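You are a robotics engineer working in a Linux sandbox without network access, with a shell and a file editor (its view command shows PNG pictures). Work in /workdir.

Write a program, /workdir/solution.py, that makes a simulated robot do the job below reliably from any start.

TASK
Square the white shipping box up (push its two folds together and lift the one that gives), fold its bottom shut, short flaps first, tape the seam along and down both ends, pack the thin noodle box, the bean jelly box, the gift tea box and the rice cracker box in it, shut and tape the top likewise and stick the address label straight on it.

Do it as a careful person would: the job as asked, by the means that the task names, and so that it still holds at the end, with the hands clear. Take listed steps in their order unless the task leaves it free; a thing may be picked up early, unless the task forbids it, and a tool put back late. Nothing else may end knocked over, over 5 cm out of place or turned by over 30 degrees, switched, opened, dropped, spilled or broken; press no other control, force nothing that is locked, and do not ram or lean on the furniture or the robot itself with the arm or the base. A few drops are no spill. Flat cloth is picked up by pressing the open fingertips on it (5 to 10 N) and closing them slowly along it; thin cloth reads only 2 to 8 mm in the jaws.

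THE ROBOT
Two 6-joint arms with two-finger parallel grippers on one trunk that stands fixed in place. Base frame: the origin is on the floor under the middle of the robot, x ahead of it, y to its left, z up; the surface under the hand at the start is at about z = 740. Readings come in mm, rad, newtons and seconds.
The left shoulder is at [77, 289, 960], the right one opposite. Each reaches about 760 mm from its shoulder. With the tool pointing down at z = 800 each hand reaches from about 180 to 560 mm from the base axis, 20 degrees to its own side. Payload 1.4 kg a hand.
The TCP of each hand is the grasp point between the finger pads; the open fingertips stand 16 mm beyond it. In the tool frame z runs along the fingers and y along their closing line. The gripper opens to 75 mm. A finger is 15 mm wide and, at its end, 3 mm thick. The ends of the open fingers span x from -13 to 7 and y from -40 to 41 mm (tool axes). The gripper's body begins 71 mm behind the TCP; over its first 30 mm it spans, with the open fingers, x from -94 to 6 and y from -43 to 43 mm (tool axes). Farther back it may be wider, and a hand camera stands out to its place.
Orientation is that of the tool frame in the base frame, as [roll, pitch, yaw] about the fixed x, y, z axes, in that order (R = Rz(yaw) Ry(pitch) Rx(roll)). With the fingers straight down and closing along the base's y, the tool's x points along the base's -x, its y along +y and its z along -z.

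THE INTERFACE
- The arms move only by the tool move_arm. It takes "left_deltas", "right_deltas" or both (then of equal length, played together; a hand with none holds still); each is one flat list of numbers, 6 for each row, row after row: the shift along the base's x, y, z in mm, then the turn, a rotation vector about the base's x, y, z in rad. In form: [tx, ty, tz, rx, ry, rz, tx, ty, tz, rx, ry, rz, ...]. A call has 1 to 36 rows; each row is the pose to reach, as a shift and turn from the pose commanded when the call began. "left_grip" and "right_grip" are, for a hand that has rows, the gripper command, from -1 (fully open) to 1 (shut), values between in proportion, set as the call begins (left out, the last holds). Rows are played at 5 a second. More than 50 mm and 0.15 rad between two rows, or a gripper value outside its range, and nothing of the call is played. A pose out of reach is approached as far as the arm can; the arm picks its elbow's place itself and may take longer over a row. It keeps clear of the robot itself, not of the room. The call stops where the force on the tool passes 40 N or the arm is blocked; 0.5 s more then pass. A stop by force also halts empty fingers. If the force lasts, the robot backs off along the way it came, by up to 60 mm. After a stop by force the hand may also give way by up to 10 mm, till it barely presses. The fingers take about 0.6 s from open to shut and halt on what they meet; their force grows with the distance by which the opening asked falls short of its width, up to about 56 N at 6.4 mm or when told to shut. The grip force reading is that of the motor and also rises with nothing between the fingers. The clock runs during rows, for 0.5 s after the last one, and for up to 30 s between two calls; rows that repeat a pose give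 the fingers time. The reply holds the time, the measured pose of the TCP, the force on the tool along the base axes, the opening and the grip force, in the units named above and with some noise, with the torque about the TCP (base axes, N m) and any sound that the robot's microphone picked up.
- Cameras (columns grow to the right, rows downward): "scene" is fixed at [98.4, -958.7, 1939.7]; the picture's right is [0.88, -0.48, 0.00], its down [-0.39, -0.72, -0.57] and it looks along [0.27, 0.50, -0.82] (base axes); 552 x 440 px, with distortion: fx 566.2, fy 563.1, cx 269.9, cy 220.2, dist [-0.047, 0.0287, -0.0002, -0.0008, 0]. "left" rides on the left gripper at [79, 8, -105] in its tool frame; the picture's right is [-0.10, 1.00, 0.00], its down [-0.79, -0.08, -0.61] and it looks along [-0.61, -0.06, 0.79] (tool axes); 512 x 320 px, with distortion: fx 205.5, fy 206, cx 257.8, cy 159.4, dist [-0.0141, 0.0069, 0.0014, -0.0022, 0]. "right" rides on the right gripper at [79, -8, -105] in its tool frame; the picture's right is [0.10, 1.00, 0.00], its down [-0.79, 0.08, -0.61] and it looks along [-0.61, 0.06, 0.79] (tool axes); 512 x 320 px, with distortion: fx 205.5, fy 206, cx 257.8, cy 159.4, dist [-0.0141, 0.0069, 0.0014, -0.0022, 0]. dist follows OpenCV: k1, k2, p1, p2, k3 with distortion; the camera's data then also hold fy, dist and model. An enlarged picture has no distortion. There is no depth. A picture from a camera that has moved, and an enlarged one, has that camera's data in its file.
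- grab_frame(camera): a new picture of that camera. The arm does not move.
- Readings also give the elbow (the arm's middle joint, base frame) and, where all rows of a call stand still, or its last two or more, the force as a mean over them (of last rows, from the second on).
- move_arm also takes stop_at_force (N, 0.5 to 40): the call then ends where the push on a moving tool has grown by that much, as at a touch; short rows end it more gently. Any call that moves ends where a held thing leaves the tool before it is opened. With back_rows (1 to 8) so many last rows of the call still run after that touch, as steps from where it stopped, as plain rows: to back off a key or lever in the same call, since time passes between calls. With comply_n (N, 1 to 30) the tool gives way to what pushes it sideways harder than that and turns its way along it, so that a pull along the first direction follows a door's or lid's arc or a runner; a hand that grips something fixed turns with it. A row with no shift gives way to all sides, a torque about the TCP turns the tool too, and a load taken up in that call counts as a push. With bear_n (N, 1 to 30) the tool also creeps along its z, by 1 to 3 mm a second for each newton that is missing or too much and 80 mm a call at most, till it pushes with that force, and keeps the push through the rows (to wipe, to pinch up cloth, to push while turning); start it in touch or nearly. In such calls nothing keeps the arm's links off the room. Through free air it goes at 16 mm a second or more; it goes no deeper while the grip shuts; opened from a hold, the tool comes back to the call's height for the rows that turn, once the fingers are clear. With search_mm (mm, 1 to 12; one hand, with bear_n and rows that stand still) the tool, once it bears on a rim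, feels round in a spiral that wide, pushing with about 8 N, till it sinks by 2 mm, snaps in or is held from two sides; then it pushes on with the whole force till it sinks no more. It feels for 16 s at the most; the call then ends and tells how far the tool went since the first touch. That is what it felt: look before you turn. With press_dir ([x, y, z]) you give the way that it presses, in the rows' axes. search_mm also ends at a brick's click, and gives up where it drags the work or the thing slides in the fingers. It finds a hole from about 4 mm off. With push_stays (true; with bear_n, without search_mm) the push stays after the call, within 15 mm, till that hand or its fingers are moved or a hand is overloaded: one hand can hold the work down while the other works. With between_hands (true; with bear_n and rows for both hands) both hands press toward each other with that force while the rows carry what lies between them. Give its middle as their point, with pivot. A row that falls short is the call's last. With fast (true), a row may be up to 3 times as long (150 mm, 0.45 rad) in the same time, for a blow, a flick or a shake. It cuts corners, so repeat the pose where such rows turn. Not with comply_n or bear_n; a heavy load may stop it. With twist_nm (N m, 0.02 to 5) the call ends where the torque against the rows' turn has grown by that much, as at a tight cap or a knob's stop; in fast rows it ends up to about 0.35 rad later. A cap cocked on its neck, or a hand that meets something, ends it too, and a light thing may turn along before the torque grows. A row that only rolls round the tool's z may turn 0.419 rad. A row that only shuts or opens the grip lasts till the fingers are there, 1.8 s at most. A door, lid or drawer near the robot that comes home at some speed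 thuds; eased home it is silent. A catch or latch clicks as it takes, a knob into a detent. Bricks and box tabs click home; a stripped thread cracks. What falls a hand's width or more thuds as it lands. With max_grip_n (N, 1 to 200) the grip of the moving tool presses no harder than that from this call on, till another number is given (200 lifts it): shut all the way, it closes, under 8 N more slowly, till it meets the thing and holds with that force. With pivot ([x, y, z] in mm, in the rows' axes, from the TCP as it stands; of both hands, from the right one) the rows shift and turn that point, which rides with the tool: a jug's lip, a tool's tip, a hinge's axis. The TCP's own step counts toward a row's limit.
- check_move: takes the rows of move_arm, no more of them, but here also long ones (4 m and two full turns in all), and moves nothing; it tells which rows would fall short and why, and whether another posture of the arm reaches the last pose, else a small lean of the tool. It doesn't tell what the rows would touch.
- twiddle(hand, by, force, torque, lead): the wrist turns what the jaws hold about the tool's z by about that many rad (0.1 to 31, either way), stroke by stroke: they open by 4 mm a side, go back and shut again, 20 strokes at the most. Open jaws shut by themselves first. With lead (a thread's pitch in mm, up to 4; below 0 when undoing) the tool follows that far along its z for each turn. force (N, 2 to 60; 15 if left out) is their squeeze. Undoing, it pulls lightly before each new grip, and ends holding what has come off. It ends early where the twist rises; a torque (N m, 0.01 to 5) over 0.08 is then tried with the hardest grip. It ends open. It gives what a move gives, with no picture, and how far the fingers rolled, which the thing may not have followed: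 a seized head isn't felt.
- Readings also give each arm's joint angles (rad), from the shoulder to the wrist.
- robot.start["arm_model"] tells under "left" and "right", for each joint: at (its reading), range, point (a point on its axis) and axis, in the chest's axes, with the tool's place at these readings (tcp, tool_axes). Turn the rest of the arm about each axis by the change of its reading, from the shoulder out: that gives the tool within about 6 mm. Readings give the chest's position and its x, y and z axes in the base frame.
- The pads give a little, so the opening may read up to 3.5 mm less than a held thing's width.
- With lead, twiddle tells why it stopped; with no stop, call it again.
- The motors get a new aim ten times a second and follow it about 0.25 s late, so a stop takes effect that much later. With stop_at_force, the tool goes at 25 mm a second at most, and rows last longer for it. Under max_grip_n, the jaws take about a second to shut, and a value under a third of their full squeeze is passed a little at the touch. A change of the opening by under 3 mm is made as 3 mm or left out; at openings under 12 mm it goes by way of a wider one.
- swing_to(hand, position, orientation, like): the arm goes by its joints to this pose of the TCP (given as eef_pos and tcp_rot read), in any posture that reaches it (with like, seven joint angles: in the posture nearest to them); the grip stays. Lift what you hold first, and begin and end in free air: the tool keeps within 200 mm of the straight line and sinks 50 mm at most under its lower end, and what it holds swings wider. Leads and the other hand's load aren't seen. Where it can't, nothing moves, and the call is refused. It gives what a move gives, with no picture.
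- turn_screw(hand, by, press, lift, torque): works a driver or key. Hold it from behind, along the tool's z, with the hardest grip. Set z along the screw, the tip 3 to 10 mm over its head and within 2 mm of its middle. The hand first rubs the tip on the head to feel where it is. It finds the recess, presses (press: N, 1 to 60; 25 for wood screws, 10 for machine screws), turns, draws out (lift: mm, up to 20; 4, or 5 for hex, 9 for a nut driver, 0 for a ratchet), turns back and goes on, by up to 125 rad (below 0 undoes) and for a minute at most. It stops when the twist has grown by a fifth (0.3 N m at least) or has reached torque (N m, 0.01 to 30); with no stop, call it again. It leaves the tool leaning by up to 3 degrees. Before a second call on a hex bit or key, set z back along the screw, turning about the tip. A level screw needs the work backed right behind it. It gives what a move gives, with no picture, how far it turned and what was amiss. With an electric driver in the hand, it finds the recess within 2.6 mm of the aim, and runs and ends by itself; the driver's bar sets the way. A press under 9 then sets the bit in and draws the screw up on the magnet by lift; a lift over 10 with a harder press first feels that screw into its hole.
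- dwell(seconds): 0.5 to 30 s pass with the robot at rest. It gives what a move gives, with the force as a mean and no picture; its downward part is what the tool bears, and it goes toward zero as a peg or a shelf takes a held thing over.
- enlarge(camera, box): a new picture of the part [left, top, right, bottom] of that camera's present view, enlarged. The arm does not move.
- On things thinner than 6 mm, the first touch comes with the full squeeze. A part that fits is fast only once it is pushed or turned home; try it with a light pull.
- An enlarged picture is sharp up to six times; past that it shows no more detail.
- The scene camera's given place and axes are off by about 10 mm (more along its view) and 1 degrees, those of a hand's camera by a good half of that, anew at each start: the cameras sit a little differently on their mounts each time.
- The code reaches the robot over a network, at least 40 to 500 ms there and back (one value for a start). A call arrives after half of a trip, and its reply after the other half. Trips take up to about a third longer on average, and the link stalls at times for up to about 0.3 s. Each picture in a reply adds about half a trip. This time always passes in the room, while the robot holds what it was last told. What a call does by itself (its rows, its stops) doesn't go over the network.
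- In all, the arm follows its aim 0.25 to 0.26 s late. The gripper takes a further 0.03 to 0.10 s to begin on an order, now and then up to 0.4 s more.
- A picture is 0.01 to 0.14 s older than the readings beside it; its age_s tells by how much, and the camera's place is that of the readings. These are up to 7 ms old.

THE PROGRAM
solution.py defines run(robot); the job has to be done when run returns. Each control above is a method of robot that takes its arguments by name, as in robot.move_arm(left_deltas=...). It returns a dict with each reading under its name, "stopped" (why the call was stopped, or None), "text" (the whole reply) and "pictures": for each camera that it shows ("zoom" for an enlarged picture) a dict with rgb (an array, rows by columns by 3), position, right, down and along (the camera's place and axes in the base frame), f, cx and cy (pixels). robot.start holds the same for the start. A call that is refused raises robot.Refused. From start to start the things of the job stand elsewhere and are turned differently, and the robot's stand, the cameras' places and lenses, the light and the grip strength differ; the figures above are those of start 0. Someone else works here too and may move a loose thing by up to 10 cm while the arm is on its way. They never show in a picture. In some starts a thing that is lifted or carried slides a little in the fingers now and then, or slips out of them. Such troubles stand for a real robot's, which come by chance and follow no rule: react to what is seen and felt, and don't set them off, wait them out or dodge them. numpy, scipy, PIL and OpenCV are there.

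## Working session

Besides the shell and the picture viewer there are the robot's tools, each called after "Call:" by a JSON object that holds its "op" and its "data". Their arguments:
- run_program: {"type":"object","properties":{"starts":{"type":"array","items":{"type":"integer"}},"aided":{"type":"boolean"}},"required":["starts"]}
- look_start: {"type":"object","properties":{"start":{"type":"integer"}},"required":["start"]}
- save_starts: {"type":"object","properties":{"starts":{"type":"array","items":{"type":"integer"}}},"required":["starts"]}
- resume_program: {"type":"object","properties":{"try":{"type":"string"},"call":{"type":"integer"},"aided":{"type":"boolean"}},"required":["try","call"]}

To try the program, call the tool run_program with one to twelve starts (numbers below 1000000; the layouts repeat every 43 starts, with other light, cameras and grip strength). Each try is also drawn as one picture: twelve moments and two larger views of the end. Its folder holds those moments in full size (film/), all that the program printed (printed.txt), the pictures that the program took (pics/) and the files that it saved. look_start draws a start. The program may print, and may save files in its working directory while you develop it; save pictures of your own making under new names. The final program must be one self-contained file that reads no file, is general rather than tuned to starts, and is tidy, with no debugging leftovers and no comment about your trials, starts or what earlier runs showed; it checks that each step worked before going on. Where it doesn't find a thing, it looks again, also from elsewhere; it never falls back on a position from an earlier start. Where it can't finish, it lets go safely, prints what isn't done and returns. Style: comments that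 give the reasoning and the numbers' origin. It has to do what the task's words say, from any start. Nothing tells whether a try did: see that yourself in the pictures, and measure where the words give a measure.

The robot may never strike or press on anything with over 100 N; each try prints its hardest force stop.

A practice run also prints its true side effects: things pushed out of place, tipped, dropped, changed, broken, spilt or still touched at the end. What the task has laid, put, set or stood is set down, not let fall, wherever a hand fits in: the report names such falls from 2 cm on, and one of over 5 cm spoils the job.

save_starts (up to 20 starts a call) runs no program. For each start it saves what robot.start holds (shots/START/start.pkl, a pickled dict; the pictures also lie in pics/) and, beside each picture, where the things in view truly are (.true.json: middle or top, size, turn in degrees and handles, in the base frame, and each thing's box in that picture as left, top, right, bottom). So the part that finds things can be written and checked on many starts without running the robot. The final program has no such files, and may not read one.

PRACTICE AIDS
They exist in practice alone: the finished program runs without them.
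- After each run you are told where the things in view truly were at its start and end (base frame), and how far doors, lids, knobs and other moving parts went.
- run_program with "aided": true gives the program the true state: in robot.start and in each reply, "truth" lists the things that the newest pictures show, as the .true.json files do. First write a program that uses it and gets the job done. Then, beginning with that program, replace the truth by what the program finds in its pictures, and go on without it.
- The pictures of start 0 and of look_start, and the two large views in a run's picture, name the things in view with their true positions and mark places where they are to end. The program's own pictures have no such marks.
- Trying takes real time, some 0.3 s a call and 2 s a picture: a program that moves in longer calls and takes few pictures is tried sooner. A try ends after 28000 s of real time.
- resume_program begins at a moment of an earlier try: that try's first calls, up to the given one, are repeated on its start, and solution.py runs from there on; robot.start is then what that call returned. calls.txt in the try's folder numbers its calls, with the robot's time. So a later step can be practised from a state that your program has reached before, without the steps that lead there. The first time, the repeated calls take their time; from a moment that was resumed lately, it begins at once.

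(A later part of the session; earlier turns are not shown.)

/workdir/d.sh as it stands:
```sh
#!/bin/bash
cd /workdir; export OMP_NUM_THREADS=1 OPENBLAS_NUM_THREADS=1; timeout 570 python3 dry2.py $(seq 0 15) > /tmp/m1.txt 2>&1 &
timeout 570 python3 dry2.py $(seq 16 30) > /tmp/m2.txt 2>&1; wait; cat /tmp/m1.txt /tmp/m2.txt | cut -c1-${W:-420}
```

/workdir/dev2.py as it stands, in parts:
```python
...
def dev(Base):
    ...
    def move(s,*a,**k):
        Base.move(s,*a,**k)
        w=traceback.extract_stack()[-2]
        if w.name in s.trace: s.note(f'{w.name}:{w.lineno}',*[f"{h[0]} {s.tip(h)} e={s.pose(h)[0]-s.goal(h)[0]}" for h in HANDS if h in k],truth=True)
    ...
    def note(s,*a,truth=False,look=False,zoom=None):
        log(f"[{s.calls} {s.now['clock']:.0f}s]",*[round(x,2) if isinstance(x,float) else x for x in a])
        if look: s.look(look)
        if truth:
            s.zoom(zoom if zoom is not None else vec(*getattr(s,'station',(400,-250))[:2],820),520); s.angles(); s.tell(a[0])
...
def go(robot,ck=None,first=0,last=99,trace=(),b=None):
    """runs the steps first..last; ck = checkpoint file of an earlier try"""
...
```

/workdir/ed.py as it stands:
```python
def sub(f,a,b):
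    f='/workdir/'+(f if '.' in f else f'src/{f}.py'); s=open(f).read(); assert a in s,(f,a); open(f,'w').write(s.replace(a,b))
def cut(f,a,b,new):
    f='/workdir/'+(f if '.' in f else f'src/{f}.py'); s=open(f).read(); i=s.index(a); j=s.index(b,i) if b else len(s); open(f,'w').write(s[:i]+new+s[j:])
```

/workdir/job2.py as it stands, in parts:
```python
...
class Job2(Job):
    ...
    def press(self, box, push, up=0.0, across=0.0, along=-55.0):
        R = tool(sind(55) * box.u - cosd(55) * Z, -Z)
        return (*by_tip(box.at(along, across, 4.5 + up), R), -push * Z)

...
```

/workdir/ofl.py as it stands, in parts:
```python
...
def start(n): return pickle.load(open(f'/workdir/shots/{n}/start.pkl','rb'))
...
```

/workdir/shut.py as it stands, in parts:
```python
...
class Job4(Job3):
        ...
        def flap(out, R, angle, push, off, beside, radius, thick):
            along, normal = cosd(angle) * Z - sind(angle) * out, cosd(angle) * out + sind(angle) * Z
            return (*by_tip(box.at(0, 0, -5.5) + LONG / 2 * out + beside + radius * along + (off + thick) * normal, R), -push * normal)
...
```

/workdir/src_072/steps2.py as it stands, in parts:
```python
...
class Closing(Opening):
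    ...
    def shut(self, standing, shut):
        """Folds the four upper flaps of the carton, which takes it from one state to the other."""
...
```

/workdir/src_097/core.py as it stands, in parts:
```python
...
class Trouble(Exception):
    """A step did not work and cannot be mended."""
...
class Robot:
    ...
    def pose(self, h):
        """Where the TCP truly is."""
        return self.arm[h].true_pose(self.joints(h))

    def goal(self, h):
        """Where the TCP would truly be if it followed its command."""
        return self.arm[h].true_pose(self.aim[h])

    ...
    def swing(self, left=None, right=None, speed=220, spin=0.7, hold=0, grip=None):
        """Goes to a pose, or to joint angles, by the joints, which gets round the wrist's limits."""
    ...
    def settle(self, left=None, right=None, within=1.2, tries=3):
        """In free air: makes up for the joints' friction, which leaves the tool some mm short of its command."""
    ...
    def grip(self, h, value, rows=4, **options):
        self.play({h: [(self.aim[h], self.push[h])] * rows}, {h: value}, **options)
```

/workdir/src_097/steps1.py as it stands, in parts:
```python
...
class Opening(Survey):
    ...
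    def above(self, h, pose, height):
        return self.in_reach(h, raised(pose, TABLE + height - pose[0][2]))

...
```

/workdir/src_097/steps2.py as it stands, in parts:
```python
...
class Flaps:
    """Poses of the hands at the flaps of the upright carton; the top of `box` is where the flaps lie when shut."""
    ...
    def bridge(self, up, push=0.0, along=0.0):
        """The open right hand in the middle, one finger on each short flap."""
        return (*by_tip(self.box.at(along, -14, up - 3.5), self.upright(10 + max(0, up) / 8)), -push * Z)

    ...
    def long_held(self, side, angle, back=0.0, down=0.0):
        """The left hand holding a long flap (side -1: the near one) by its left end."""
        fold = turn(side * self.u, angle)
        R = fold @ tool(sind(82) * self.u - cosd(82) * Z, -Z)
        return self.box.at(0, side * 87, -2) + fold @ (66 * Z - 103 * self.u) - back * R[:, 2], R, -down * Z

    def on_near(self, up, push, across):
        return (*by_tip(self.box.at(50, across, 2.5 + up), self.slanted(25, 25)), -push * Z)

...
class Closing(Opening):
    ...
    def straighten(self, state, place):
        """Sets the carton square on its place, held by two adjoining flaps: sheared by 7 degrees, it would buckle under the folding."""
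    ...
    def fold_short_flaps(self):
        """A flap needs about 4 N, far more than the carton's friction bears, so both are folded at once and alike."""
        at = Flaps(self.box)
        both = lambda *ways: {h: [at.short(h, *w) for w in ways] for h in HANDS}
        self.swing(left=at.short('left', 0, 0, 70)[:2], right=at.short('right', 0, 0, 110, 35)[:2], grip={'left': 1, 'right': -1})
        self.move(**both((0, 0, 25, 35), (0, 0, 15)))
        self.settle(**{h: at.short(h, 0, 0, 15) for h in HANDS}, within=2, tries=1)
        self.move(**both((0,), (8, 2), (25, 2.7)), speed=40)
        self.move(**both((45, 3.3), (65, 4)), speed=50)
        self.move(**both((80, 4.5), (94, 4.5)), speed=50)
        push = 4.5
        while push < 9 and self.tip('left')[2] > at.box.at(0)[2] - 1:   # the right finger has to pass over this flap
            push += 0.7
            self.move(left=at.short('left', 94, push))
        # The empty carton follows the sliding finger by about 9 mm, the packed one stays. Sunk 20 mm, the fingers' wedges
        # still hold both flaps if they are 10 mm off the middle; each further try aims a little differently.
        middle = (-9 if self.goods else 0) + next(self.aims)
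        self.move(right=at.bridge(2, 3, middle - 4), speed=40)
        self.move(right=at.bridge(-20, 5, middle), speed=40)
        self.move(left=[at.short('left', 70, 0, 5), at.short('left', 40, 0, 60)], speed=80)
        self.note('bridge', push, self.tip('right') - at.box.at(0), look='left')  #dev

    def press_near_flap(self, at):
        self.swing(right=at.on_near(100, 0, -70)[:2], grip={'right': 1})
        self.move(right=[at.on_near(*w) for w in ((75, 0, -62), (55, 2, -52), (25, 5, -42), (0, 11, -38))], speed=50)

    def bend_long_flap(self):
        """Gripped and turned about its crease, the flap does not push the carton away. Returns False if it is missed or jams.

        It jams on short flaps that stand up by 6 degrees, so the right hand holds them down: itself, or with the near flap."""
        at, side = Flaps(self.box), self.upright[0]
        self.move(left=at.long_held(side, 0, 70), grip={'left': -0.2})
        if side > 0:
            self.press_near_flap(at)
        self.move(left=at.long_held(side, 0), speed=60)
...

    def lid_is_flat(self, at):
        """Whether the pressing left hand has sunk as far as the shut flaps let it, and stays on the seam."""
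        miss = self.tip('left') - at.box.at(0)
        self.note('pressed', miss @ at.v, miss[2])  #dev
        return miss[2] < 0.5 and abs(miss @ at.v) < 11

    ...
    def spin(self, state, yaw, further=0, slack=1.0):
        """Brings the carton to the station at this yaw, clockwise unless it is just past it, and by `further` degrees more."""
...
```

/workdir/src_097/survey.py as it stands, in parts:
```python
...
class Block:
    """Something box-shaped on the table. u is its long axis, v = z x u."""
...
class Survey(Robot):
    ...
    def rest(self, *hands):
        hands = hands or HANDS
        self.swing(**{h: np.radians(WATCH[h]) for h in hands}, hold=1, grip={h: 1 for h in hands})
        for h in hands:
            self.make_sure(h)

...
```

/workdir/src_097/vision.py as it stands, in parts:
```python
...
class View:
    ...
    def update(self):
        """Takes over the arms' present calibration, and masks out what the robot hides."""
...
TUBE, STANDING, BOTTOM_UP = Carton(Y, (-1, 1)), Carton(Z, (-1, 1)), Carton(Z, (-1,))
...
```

```bash
cd /workdir; python3 - <<'EOF'
from ed import *
sub('steps2','''        # The empty carton follows the sliding finger by about 9 mm, the packed one stays. Sunk 20 mm, the fingers' wedges
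        # still hold both flaps if they are 10 mm off the middle; each further try aims a little differently.
        middle = (-9 if self.goods else 0) + next(self.aims)
''','''        # Friction keeps the sliding hand 3 mm back, and the empty carton follows it by about 9 mm. Sunk 20 mm, the fingers'
        # wedges still hold both flaps if they are 6 mm off the middle; each further try aims a little differently.
        middle = (-12 if self.goods else -3) + next(self.aims)
''')
sub('steps2','''    def press_near_flap(self, at):
''','''    def hold_short_flaps(self):
        """Where the near long flap already keeps the short ones in, the right hand comes down on them from above."""
        at, middle = Flaps(self.box), next(self.aims) / 2
        self.swing(right=at.bridge(120, 0, middle)[:2], grip={'right': -1})
        self.move(right=at.bridge(30, 0, middle), speed=80)
        self.settle(right=at.bridge(30, 0, middle)[:2])
        self.move(right=[at.bridge(8, 0, middle), at.bridge(-20, 5, middle)], speed=40)

    def press_near_flap(self, at):
''')
cut('steps2','    def bend_long_flap(self):','    def lid_is_flat','''    def bend_long_flap(self, side, rests=0):
        """Gripped and turned about its crease, the flap does not push the carton away. Returns False if it is missed or jams.

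        It jams on short flaps that stand up by 6 degrees, so the right hand holds them down: itself, or with the near flap."""
        at = Flaps(self.box)
        self.move(left=at.long_held(side, rests, 70), grip={'left': -0.2})
        if side > 0:
            self.press_near_flap(at)
        self.move(left=at.long_held(side, rests), speed=60)
        self.grip('left', 1, max_grip_n=200)
        self.note('long flap', side, self.gap('left'), self.pose('left')[0] - self.goal('left')[0])  #dev
        bends, angles = self.gap('left') > 1.5, np.linspace(rests, 35, 4)
        if bends:
            self.move(left=[at.long_held(side, a, 0, 3) for a in angles[1:]], spin=0.4)
            self.note('bent', self.pose('left')[0] - self.goal('left')[0], truth=True)  #dev
            bends = (self.pose('left')[0] - self.goal('left')[0])[2] < 8           # a jammed flap holds the hand up
            if not bends:
                self.move(left=[at.long_held(side, a) for a in angles[2::-2]])
        if not bends:
            self.grip('left', 0)
            self.move(left=at.long_held(side, rests, 70))
        self.move(right=[at.bridge(0), at.bridge(120)] if side < 0 else [at.on_near(0, 0, -38), at.on_near(100, 0, -65)], speed=100)
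        self.rest('right')
        if bends:
            self.move(left=[at.long_held(side, a, 0, 3) for a in (50, 64, 75)], spin=0.4)
            self.move(left=[at.long_held(side, a, 0, 1) for a in (60, 42)])
            self.grip('left', 0)
            self.move(left=at.long_held(side, 42, 70))
        return bends

    def square_up(self, state):
        self.straighten(state, self.station)
        self.aims = cycle((0, 5, -5))
        self.near_rests = 0                                             # the near long flap's angle; once bent it springs back to 30

    def fold_flaps(self, shut):
        """Folds the short flaps of the standing carton in, and the long ones half over them."""
        for _ in range(5):
            if self.box.size[2] > shut.size[2]:
                self.box = Block(self.box.pose, shut.size)
            else:
                self.spin(shut, -90)
            if self.near_rests:
                self.hold_short_flaps()
            else:
                self.fold_short_flaps()
            done = self.bend_long_flap(-1, self.near_rests)
            if done:
                self.near_rests = 30
                done = self.bend_long_flap(1)
            self.rest()
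            if done:
                return
        raise Trouble('the long flaps do not fold over the short ones')

''')
EOF
grep -n "self.aims\|self.upright" src/steps1.py src/steps3.py src/survey.py; grep -n "def __init__" -A22 src/survey.py | head -60; sed -n 205,216p runs/097_start114/calls.txt | cut -c1-200; cat wrap.py
cat > solution.py <<'EOF'
import sys; sys.path.insert(0,'/workdir')
from dev2 import *
def run(robot):
    b=dev(Job)(robot,'/workdir/runs/097_start114/s4.ck')
    if robot.start['clock']>400:
        b.now.update(robot.start); b.near_rests=30; b.box=Block(b.box.pose,BOTTOM_UP.size); next(b.aims)
    else: b.near_rests=0
    go(robot,None,5,6,b=b)
EOF
```

```text
23:    def __init__(self, pose, size, floor=0.0):
24-        self.pose, self.c, self.yaw, self.size = vec(*pose[:3]), vec(pose[0], pose[1], TABLE + floor), pose[2], vec(*size)
25-        self.u, self.v = turn(Z, self.yaw).T[:2]
26-
27-    def at(self, along, across=0.0, up=0.0):
28-        """A point measured from the middle of the top."""
29-        return self.c + along * self.u + across * self.v + (self.size[2] + up) * Z
30-
31-    def distance(self, points):
32-        d = np.abs((points - self.c) @ np.c_[self.u, self.v, Z]) - self.size * [0.5, 0.5, 1]
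33-        return np.linalg.norm(np.maximum(d, 0), axis=-1) + np.minimum(d.max(-1), 0)
34-
35-    def is_like(self, other):
36-        """Whether two looks can have shown the same thing unmoved: the two hands' ideas of a place differ by up to 15 mm."""
37-        return np.linalg.norm(self.c - other.c) < 20 and abs(self.yaw - other.yaw) < 6 and (self.size == other.size).all()
38-
39-    def outline(self):
40-        s = np.linspace(-0.5, 0.5, 11)
41-        rim = np.array([(a, b) for a in s for b in s if max(abs(a), abs(b)) == 0.5]) * self.size[:2]
42-        return self.c + rim @ np.array([self.u, self.v])
43-
44-
45-def part_of(pose, offset, size):
--
55:    def __init__(self, robot):
56-        super().__init__(robot)
57-        self.box = None
58-        self.held = {}                  # for a hand that carries something: its name, and how to put it back
59-        self.slant = None               # while the left hand holds the label: the angle of the fingers to it
60-        self.lost = None                # what has slipped out of a hand or gone from its place, and is still to be found
61-        self.strayed = set()            # what has slipped out or been missed at any time, and so may lie anywhere and on its side
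62-
63-    def look(self, *hands):
64-        views = []
65-        for h in hands or HANDS:
66-            picture = self.call('grab_frame', camera=h)['pictures'][h]
67-            views.append(View(picture, h, self.arm, {k: self.joints(k) for k in HANDS}, {k: self.gap(k) for k in HANDS}))
68-        return views
69-
70-    def rest(self, *hands):
71-        hands = hands or HANDS
72-        self.swing(**{h: np.radians(WATCH[h]) for h in hands}, hold=1, grip={h: 1 for h in hands})
73-        for h in hands:
74-            self.make_sure(h)
75-
76-    def tour(self):
77-        views = []
205 493.1 s move_arm
206 495.8 s move_arm
207 496.2 s enlarge
208 498.4 s move_arm
209 500.2 s move_arm
210 501.7 s move_arm
211 504.8 s move_arm
212 509.7 s move_arm
213 513.4 s move_arm
214 513.8 s enlarge
215 514.3 s grab_frame
216 514.9 s grab_frame
import sys; sys.path.insert(0,'/workdir')
from dev2 import *
def run(robot): auto(robot)
```

Call:
{"op": "resume_program", "data": {"try": "097_start114", "call": 213, "aided": true}}

```text
start 114: the program ran to its end; ended at 903 s after 154 calls; force stops 0; side effects: none; picture: runs/098_start114/film.png
truly, at the start (base frame, mm): white shipping box middle [390.0, -115.0, 742.0], turned -90.0 degrees; thin noodle box middle [516.0, 310.0, 754.0], turned -70.0 degrees; white shipping box inside top [345.0, -115.0, 828.0], turned -90.0 degrees; bean jelly box middle [433.0, 125.0, 755.0], turned -82.0 degrees; gift tea box middle [327.0, 159.0, 760.0], turned -170.0 degrees; rice cracker box middle [310.0, 273.0, 760.0], turned 141.0 degrees; address label middle [525.0, 100.0, 815.0], turned -90.0 degrees; white shipping box left bottom flap middle [300.0, -80.0, 749.0], turned to 0.0 degrees (shut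 90.0, open 0.0); white shipping box front bottom flap middle [296.0, -115.0, 742.0], turned to 0.0 degrees (shut 90.0, open 0.0); white shipping box left wall middle [390.0, -80.0, 749.0], turned to 2.0 degrees (shut 90.0, open 0.0); white shipping box left top flap middle [480.0, -80.0, 749.0], turned to 0.0 degrees (shut 90.0, open 0.0); white shipping box back bottom flap middle [296.0, -285.0, 752.0], turned to 0.0 degrees (shut 90.0, open 0.0); white shipping box front top flap middle [484.0, -115.0, 742.0], turned to 0.0 degrees (shut 90.0, open 0.0); white shipping box back wall middle [390.0, -285.0, 752.0], turned to 178.0 degrees (shut 90.0, open 0.0); white shipping box right bottom flap middle [300.0, -320.0, 745.0], turned to -0.0 degrees (shut 90.0, open 0.0); white shipping box right wall middle [390.0, -320.0, 745.0], turned to 2.0 degrees (shut 90.0, open 0.0)
truly, at the end (base frame, mm): white shipping box middle [485.0, -231.0, 876.0], turned 92.0 degrees; thin noodle box middle [516.0, 310.0, 754.0], turned -70.0 degrees; white shipping box inside top [398.0, -234.0, 921.0], turned 92.0 degrees; bean jelly box middle [433.0, 125.0, 755.0], turned -82.0 degrees; gift tea box middle [327.0, 159.0, 760.0], turned -170.0 degrees; rice cracker box middle [310.0, 273.0, 760.0], turned 141.0 degrees; address label middle [525.0, 100.0, 815.0], turned -90.0 degrees; white shipping box left wall middle [402.0, -355.0, 876.0], turned to 89.8 degrees (shut 90.0, open 0.0); white shipping box left bottom flap middle [401.0, -312.0, 923.0], turned to 90.0 degrees (shut 90.0, open 0.0); blue tape gun middle [308.0, -706.0, 769.0], turned 4.0 degrees; white shipping box left top flap middle [402.0, -355.0, 787.0], turned to 1.2 degrees (shut 90.0, open 0.0);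 white shipping box back bottom flap middle [355.0, -235.0, 927.0], turned to 90.3 degrees (shut 90.0, open 0.0); white shipping box front bottom flap middle [442.0, -232.0, 927.0], turned to 90.2 degrees (shut 90.0, open 0.0); white shipping box back wall middle [312.0, -236.0, 876.0], turned to 90.2 degrees (shut 90.0, open 0.0); white shipping box back top flap middle [312.0, -236.0, 783.0], turned to 0.9 degrees (shut 90.0, open 0.0); white shipping box right bottom flap middle [396.0, -155.0, 923.0], turned to 90.0 degrees (shut 90.0, open 0.0)
truly, parts that move: white shipping box left bottom flap turns from 90 (shut) to 0 (open) degrees: 0 at the start, 0 to 94.5 on the way, 90 at the end; white shipping box front bottom flap turns from 90 (shut) to 0 (open) degrees: 0 at the start, -0.6 to 90.3 on the way, 90.2 at the end; white shipping box left wall turns from 90 (shut) to 0 (open) degrees: 2 at the start, 2 to 135 on the way, 89.8 at the end; white shipping box left top flap turns from 90 (shut) to 0 (open) degrees: 0 at the start, 0 to 3.4 on the way, 1.2 at the end; white shipping box back bottom flap turns from 90 (shut) to 0 (open) degrees: 0 at the start, -1.5 to 90.3 on the way, 90.3 at the end; white shipping box front top flap turns from 90 (shut) to 0 (open) degrees: 0 at the start, -1.6 to 2.4 on the way, 0.2 at the end; white shipping box back wall turns from 90 (shut) to 0 (open) degrees: 178 at the start, 45 to 178 on the way, 90.2 at the end; white shipping box right bottom flap turns from 90 (shut) to 0 (open) degrees: -0 at the start, -0.1 to 109.2 on the way, 90 at the end
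```

```bash
cd /workdir; cut -c1-200 runs/098_start114/log.txt | head -40; awk '{print}' runs/098_start114/moves.txt | head -32 | cut -c1-200
```

```text
== 5 folding the bottom shut
[139 513s] box
   ang  backB=6 backW=90 frontB=24 frontT=-0 leftB=84 rightB=84 rightT=-0 rightW=90 ('box', [362.0, -226.0, 876.0], -84.0, 90)
[142 513s]    find the carton (array([ 440.7, -218.4,  -84.6,    0. ]), 146, 292, 41)
[145 532s] box
   ang  backB=6 backW=90 frontB=24 frontT=0 leftB=84 rightB=84 rightT=-0 rightW=90 ('box', [324.0, -230.0, 876.0], -91.0, 90)
[148 532s]    find the carton (array([ 403. , -232.3,  -91.2,    0. ]), 125, 292, 24)
[155 554s] long flap -1 2.5 [-0.9  2.4  1. ]
[156 556s] bent [-0.5  3.   0.6]
   ang  backB=6 backT=0 backW=90 frontB=34 frontT=1 leftB=93 leftW=90 rightB=105 rightW=90 ('box', [324.0, -230.0, 876.0], -91.0, 90)
[168 587s] long flap 1 2.7 [-2.4  1.7  2.5]
[169 589s] bent [-2.   1.6  1.6]
   ang  backB=34 backW=88 frontB=90 frontT=2 leftB=90 leftW=92 rightB=90 rightT=-0 rightW=92 ('box', [323.0, -233.0, 876.0], -92.0, 90)
## checkpoint s5 call 177 t 610.0
== 6 taping the bottom
[177 610s] box
   ang  backB=36 backW=90 frontB=50 frontT=0 leftB=87 rightB=87 rightT=-0 rightW=90 ('box', [329.0, -232.0, 876.0], -90.0, 90)
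[180 610s]    find the carton (array([ 408.9, -233.4,  -90.7,    0. ]), 145, 292, 41)
[182 610s]    brown [0.0, 0.0]
[182 610s]    brown [0.0, 0.0]
[182 610s]    brown [0.21, 0.04, 0.18, 0.07, 0.06, 0.0, 0.0]
[182 610s]    brown [0.21, 0.05, 0.1, 0.05, 0.04, 0.01, 0.0]
[182 610s] strip False False False False
   ang  backB=36 backW=90 frontB=50 frontT=0 leftB=87 rightB=87 rightT=-0 rightW=90 ('box', [329.0, -232.0, 876.0], -90.0, 90)
## checkpoint strip189_183 call 183 t 610.0
[190 640s] pressed -4.8 -6.61
[192 647s]    find the tape gun (array([ 293. , -705.5,    2.8,    0. ]), 35, 49, 20)
[197 653s]    last look [ 0.  -0.3  0.9] 26 44 [ 0.  -0.3  0.9] 0
[201 667s] gun up
   ang  backB=90 backW=90 frontB=90 frontT=-1 leftB=90 leftT=1 leftW=90 rightB=90 ('box', [331.0, -232.0, 876.0], -90.0, 90)
      true gun ([414, -534, 1004], 89, 90) expected [ 404.  -529.7 1005.7] gap 21.8
   ~ heard: rip, rip call 207
   ~ heard: rip, rip, rip call 208
   ~ heard: rip, rip, rip call 211
   ~ heard: snap call 213
[221 727s] box
   ang  backB=90 backW=90 frontB=90 frontT=0 leftB=90 rightB=90 rightT=-0 rightW=90 ('box', [330.0, -232.0, 876.0], -90.0, 90)
[224 727s]    find the carton (array([ 408.3, -232.5,  -90.6,    0. ]), 203, 396, 66)
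[226 727s]    brown [0.52, 0.53]
[226 727s]    brown [0.0, 0.0]
143 520.8 turn_by:275 l tip=[427.3 -72.3 957.4] d=[-1.2 -0.2  0.2] F=[ 0.8 -0.7  1.5] g=0.0 r tip=[ 455.7 -363.5  957.6] d=[-1.6 -0.2 -0.1] F=[-3.9  0.7 -1.6] g=0.0 
144 526.5 turn_by:276 l tip=[400.6 -87.2 951.9] d=[-1.2  0.4 -6. ] F=[-0.7  1.3 -2.2] g=0.0 r tip=[ 401.7 -381.5  953.8] d=[-0.7 -0.3 -3.9] F=[-1.3  0.5 -1.9] g=0.0 
145 531.6 rest:72 l tip=[ 326.   336.1 1103. ] d=[ 0.9  0.5 -0.3] F=[ 0.7  0.8 -0.4] g=0.0 r tip=[ 356.  -550.  1033.2] d=[-0.4  0.6 -2.3] F=[ 1.1  0.9 -0.9] g=0.0 
149 540.4 hold_short_flaps:114 r tip=[ 388.2 -234.3 1042.7] d=[-1.1  0.2 -3.3] F=[5.8 0.2 1.8] g=75.0 
150 542.5 hold_short_flaps:115 r tip=[ 388.6 -233.3  958.1] d=[-0.3  0.8  2.4] F=[-3.5  0.1 -0.9] g=75.0 
151 543.6 hold_short_flaps:116 r tip=[ 389.3 -234.6  955.7] d=[-0.3  1.   2. ] F=[-1.   0.5  0.5] g=75.0 
152 546.3 hold_short_flaps:117 r tip=[ 388.  -236.4  905.2] d=[ 5.6 -0.9  9.8] F=[0.2 0.1 3.9] g=75.0 
153 550.0 bend_long_flap:128 l tip=[357.9 -71.5 991.4] d=[ 1.3  2.8 -0.1] F=[-5.4  3.5  1. ] g=44.7 
154 552.0 bend_long_flap:131 l tip=[ 349.4 -141.6  983.4] d=[-0.7  2.1  0.7] F=[-2.2  3.4 -1.9] g=44.7 
155 554.1 bend_long_flap:132 l tip=[ 348.8 -141.5  983.6] d=[-0.9  2.3  0.8] F=[-1.2  2.3 -1. ] g=2.5 
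156 555.9 bend_long_flap:136 l tip=[ 354.  -141.1  980.2] d=[ 1.8 -0.2 19.3] F=[ 3.3 -0.6  2.7] g=2.5 
158 559.4 bend_long_flap:144 r tip=[ 389.  -232.3 1041.7] d=[-0.  -0.3 -3.7] F=[4.1 0.4 1.7] g=75.0 
159 562.5 rest:72 r tip=[ 354.9 -551.2 1036.2] d=[-1.1 -0.7  0.8] F=[ 2.  -5.   3.2] g=0.0 
160 565.6 bend_long_flap:147 l tip=[ 380.6 -144.   944.4] d=[ 2.8 -1.  15.9] F=[-2.1  1.9  3.5] g=2.5 
161 567.7 bend_long_flap:148 l tip=[ 361.1 -144.4  975.9] d=[ 1.2 -0.9  6. ] F=[ 3.  -1.6  0.6] g=2.5 
162 569.6 bend_long_flap:149 l tip=[ 360.1 -142.4  971.2] d=[0.3 0.6 2.7] F=[ 1.2 -1.4  0. ] g=37.6 
163 571.1 bend_long_flap:150 l tip=[368.6 -75.8 980.4] d=[-0.2 -1.  -1.8] F=[ 3.8 -2.8 -0.8] g=37.6 
164 573.3 bend_long_flap:128 l tip=[ 490.2  -78.6 1002.1] d=[-3.2 -0.9  1.4] F=[-2.6  1.6  0.2] g=44.5 
165 578.0 press_near_flap:120 r tip=[ 331.9 -281.8 1032.5] d=[-0.2 -1.8 -0.1] F=[ 2.6 -3.3  2.2] g=0.0 
166 582.5 press_near_flap:121 r tip=[ 364.1 -285.   929.6] d=[22.4  3.3 30.4] F=[-2.   1.6  8.3] g=0.0 
167 584.7 bend_long_flap:131 l tip=[ 490.9 -145.1  992.3] d=[-0.6  1.9  1.7] F=[-7.8  5.6  0. ] g=44.5 
168 586.6 bend_long_flap:132 l tip=[ 489.3 -145.3  993.6] d=[-2.7  1.5  2.3] F=[-0.6  0.9  0.7] g=2.7 
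169 589.3 bend_long_flap:136 l tip=[ 453.1 -144.6  981.2] d=[ 2.6 -3.  29.7] F=[ 3.7 -2.4  3.6] g=2.7 
171 592.9 bend_long_flap:144 r tip=[ 336.  -280.7 1029.6] d=[-1.1  0.1 -2.6] F=[-0.2  0.1 -0.1] g=0.0 
172 597.8 rest:72 r tip=[ 357.1 -549.2 1034.9] d=[ 0.   0.8 -0.6] F=[-2.1  4.5 -3.9] g=0.0 
173 600.9 bend_long_flap:147 l tip=[ 429.3 -144.2  941.3] d=[ 3.4 -1.8 27.6] F=[ 0.8 -0.9  6.2] g=2.7 
174 602.9 bend_long_flap:148 l tip=[ 448.7 -145.6  974.5] d=[ 1.2 -0.8  9.5] F=[-0.6  0.2 -0.2] g=2.7 
175 604.8 bend_long_flap:149 l tip=[ 447.7 -144.6  968.7] d=[-0.4  0.1  3.3] F=[-0.7 -0.4 -0.3] g=37.8 
176 606.3 bend_long_flap:150 l tip=[444.6 -77.4 980.3] d=[-0.1 -0.9 -1.9] F=[ 4.1 -2.2 -0.5] g=37.8 
177 610.0 rest:72 l tip=[ 326.2  334.2 1102.1] d=[ 1.  -1.1 -0.8] F=[ 1.8  0.  -0.3] g=0.0 r tip=[ 356.8 -550.1 1035.5] d=[ 0.  0. -0.] F=[-0.2  2.5 -1. ] g=0.0 
184 617.9 press_flaps:187 l tip=[ 454.7 -140.1 1039.9] d=[-0.7  3.6  1.1] F=[-9.5  5.2 -3.2] g=38.0 
185 622.6 press_near_flap:120 r tip=[ 338.4 -282.6 1031.6] d=[ 0.4 -0.3 -0.1] F=[ 3.7 -4.4  3.1] g=0.0 
```

Call:
{"op": "resume_program", "data": {"try": "097_start114", "call": 139, "aided": true}}

```text
start 114: the program ran to its end; ended at 694 s after 151 calls; force stops 0; side effects: none; picture: runs/099_start114/film.png
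truly, at the start (base frame, mm): white shipping box middle [390.0, -115.0, 742.0], turned -90.0 degrees; thin noodle box middle [516.0, 310.0, 754.0], turned -70.0 degrees; white shipping box inside top [345.0, -115.0, 828.0], turned -90.0 degrees; bean jelly box middle [433.0, 125.0, 755.0], turned -82.0 degrees; gift tea box middle [327.0, 159.0, 760.0], turned -170.0 degrees; rice cracker box middle [310.0, 273.0, 760.0], turned 141.0 degrees; address label middle [525.0, 100.0, 815.0], turned -90.0 degrees; white shipping box left bottom flap middle [300.0, -80.0, 749.0], turned to 0.0 degrees (shut 90.0, open 0.0); white shipping box front bottom flap middle [296.0, -115.0, 742.0], turned to 0.0 degrees (shut 90.0, open 0.0); white shipping box left wall middle [390.0, -80.0, 749.0], turned to 2.0 degrees (shut 90.0, open 0.0); white shipping box left top flap middle [480.0, -80.0, 749.0], turned to 0.0 degrees (shut 90.0, open 0.0); white shipping box back bottom flap middle [296.0, -285.0, 752.0], turned to 0.0 degrees (shut 90.0, open 0.0); white shipping box front top flap middle [484.0, -115.0, 742.0], turned to 0.0 degrees (shut 90.0, open 0.0); white shipping box back wall middle [390.0, -285.0, 752.0], turned to 178.0 degrees (shut 90.0, open 0.0); white shipping box right bottom flap middle [300.0, -320.0, 745.0], turned to -0.0 degrees (shut 90.0, open 0.0); white shipping box right wall middle [390.0, -320.0, 745.0], turned to 2.0 degrees (shut 90.0, open 0.0)
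truly, at the end (base frame, mm): white shipping box middle [484.0, -230.0, 876.0], turned 92.0 degrees; thin noodle box middle [516.0, 310.0, 754.0], turned -70.0 degrees; white shipping box inside top [397.0, -233.0, 921.0], turned 92.0 degrees; bean jelly box middle [433.0, 125.0, 755.0], turned -82.0 degrees; gift tea box middle [327.0, 159.0, 760.0], turned -170.0 degrees; rice cracker box middle [310.0, 273.0, 760.0], turned 141.0 degrees; address label middle [525.0, 100.0, 815.0], turned -90.0 degrees; white shipping box left wall middle [401.0, -355.0, 876.0], turned to 89.7 degrees (shut 90.0, open 0.0); white shipping box left bottom flap middle [400.0, -312.0, 923.0], turned to 90.0 degrees (shut 90.0, open 0.0); blue tape gun middle [308.0, -705.0, 769.0], turned 4.0 degrees; white shipping box left top flap middle [401.0, -354.0, 787.0], turned to 1.2 degrees (shut 90.0, open 0.0); white shipping box back bottom flap middle [353.0, -234.0, 927.0], turned to 90.3 degrees (shut 90.0, open 0.0); white shipping box front bottom flap middle [441.0, -232.0, 927.0], turned to 90.2 degrees (shut 90.0, open 0.0); white shipping box back wall middle [310.0, -236.0, 876.0], turned to 90.3 degrees (shut 90.0, open 0.0); white shipping box back top flap middle [311.0, -236.0, 783.0], turned to 0.8 degrees (shut 90.0, open 0.0); white shipping box right bottom flap middle [394.0, -154.0, 923.0], turned to 90.0 degrees (shut 90.0, open 0.0)
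truly, parts that move: white shipping box left bottom flap turns from 90 (shut) to 0 (open) degrees: 0 at the start, 0 to 103.6 on the way, 90 at the end; white shipping box front bottom flap turns from 90 (shut) to 0 (open) degrees: 0 at the start, -0.3 to 90.3 on the way, 90.2 at the end; white shipping box left wall turns from 90 (shut) to 0 (open) degrees: 2 at the start, 2 to 135 on the way, 89.7 at the end; white shipping box left top flap turns from 90 (shut) to 0 (open) degrees: 0 at the start, 0 to 3.4 on the way, 1.2 at the end; white shipping box back bottom flap turns from 90 (shut) to 0 (open) degrees: 0 at the start, 0 to 90.3 on the way, 90.3 at the end; white shipping box front top flap turns from 90 (shut) to 0 (open) degrees: 0 at the start, -0.9 to 2.2 on the way, 0.3 at the end; white shipping box back wall turns from 90 (shut) to 0 (open) degrees: 178 at the start, 45 to 178 on the way, 90.3 at the end; white shipping box right bottom flap turns from 90 (shut) to 0 (open) degrees: -0 at the start, -0.1 to 102.4 on the way, 90 at the end
```

```bash
cd /workdir; cut -c1-200 runs/099_start114/log.txt | head -14
cp wrap.py solution.py; (./d.sh | grep -v " ok " | tail -20); cat pick.py | head -40
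```

```text
== 5 folding the bottom shut
[148 326s] bridge 4.5 [-16.5   6.9 -22.7]
[152 333s] long flap -1 2.5 [-1.7  1.8 -1. ]
[153 335s] bent [-2.4  2.8 -1.1]
   ang  backB=-0 backT=1 backW=90 frontB=32 frontT=0 leftB=104 leftW=90 rightB=102 rightW=90 ('box', [321.0, -226.0, 876.0], -91.0, 90)
[165 366s] long flap 1 2.7 [-1.5  1.6  3.2]
[166 368s] bent [-2.6  1.7  1.6]
   ang  backB=34 backW=90 frontB=90 frontT=2 leftB=90 leftW=90 rightB=90 rightT=-0 rightW=90 ('box', [321.0, -227.0, 876.0], -91.0, 90)
## checkpoint s5 call 174 t 389.0
== 6 taping the bottom
[174 389s] box
   ang  backB=37 backW=90 frontB=50 frontT=0 leftB=88 rightB=87 rightT=-0 rightW=90 ('box', [327.0, -231.0, 876.0], -90.0, 90)
[177 389s]    find the carton (array([ 406. , -231.8,  -90.3,    0. ]), 141, 292, 40)
[179 389s]    brown [0.0, 0.0]
"""pick.py RUN s:regex[:max] ... -> v/a.png of the shots whose 'cam tag' matches"""
import glob,pickle,cv2,re,sys,os,numpy as np
ims=[]; W=int(os.environ.get('W',400)); K=int(os.environ.get('K',4)); H=W*4//5
for a in sys.argv[2:]:
    s,rx,*n=a.split(':'); P=[pickle.load(open(f,'rb')) for f in sorted(glob.glob(f'/workdir/runs/{sys.argv[1]}_start{s}/shot*.pkl'))]
    P=[p for p in P if re.search(rx,f"{p['cam']} {p['tag']} {p['call']}")]
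    if n: P=P[:int(n[0])] if int(n[0])>0 else P[int(n[0]):]
    for p in P:
        h=min(H,W*p['rgb'].shape[0]//p['rgb'].shape[1]); im=np.zeros((H,W,3),np.uint8); im[:h]=cv2.resize(p['rgb'],(W,h),interpolation=cv2.INTER_AREA)[...,::-1]
        cv2.putText(im,f"{s} {p['call']} {p['tag'][-22:]}",(3,14),0,0.5,(0,255,255),1); ims.append(im)
while len(ims)%K: ims.append(ims[0]*0)
cv2.imwrite('/workdir/v/a.png',np.vstack([np.hstack(ims[i:i+K]) for i in range(0,len(ims),K)]))
```

```bash
cd /workdir; W=500 K=3 python3 pick.py 097 $(for s in 106 107 108 110 111 115 134 147 152 155 159; do echo "$s:^scene.*smooth:-1"; done); grep -a -H "FAILED\|CRASH" runs/097_*/log.txt | grep -v start114 | cut -c1-220; for r in runs/097_*; do echo $r $(grep -a "true label" $r/log.txt | tail -1) $(grep -a "ang" $r/log.txt | tail -1 | sed 's/.*(.box/box/'); done
```

```text
runs/097_start107/log.txt:FAILED Trouble('stopped in row 5 (right hand): the held thing left the tool; the commanded pose is now the measured one') attempt:435 <lambda>:421 tape:308 fetch_gun:212 move:361 play:291 break_
runs/097_start111/log.txt:FAILED Trouble('stopped in row 7 (right hand): the held thing left the tool; the commanded pose is now the measured one') attempt:435 <lambda>:421 tape:308 fetch_gun:212 move:361 play:291 break_
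runs/097_start115/log.txt:FAILED Trouble('stopped in row 7 (right hand): the held thing left the tool; the commanded pose is now the measured one') attempt:435 pack:296 put_in:249 move:361 play:291 break_off:304
runs/097_start115/log.txt:FAILED Trouble('stopped in row 5 (right hand): the held thing left the tool; the commanded pose is now the measured one') attempt:435 <lambda>:426 tape:308 fetch_gun:212 move:361 play:291 break_
runs/097_start152/log.txt:FAILED Trouble('stopped in row 3 (left hand): the held thing left the tool; the commanded pose is now the measured one') attempt:435 pack:296 hand_on:218 bring:197 move:361 play:291 break_off:30
runs/097_start159/log.txt:FAILED Trouble('stopped in row 7 (right hand): the held thing left the tool; the commanded pose is now the measured one') attempt:435 <lambda>:421 tape:308 fetch_gun:212 move:361 play:291 break_
runs/097_start159/log.txt:FAILED Trouble('stopped in row 4 (left hand): the held thing left the tool; the commanded pose is now the measured one') attempt:435 pack:296 hand_on:218 bring:194 move:361 play:291 break_off:30
runs/097_start159/log.txt:FAILED Trouble('stopped in row 5 (left hand): the held thing left the tool; the commanded pose is now the measured one') attempt:435 pack:296 hand_on:216 take:181 move:361 play:291 break_off:304
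runs/097_start106 true label ([413, -213, 845], -94, 0) box', [406.0, -341.0, 792.0], 176.0, 90)
runs/097_start107 true label ([450, -190, 845], -91, 0) box', [447.0, -318.0, 792.0], 177.0, 90)
runs/097_start108 true label ([399, -193, 845], -94, 0) box', [391.0, -322.0, 792.0], 176.0, 90)
runs/097_start110 true label ([408, -245, 845], -94, 0) box', [394.0, -370.0, 792.0], 176.0, 90)
runs/097_start111 true label ([397, -192, 845], -97, 0) box', [384.0, -324.0, 792.0], 174.0, 90)
runs/097_start114 box', [365.0, -237.0, 876.0], -85.0, 90)
runs/097_start115 true label ([413, -195, 845], -94, 0) box', [406.0, -322.0, 792.0], 176.0, 90)
runs/097_start134 true label ([436, -208, 845], -95, 0) box', [425.0, -336.0, 792.0], 176.0, 90)
runs/097_start147 true label ([414, -189, 845], -91, 0) box', [408.0, -321.0, 792.0], 178.0, 90)
runs/097_start152 true label ([400, -202, 845], -96, 0) box', [383.0, -332.0, 792.0], 173.0, 90)
runs/097_start155 true label ([425, -195, 845], -93, 0) box', [415.0, -324.0, 792.0], 176.0, 90)
runs/097_start159 true label ([446, -207, 845], -98, 0) box', [425.0, -340.0, 792.0], 172.0, 90)
```

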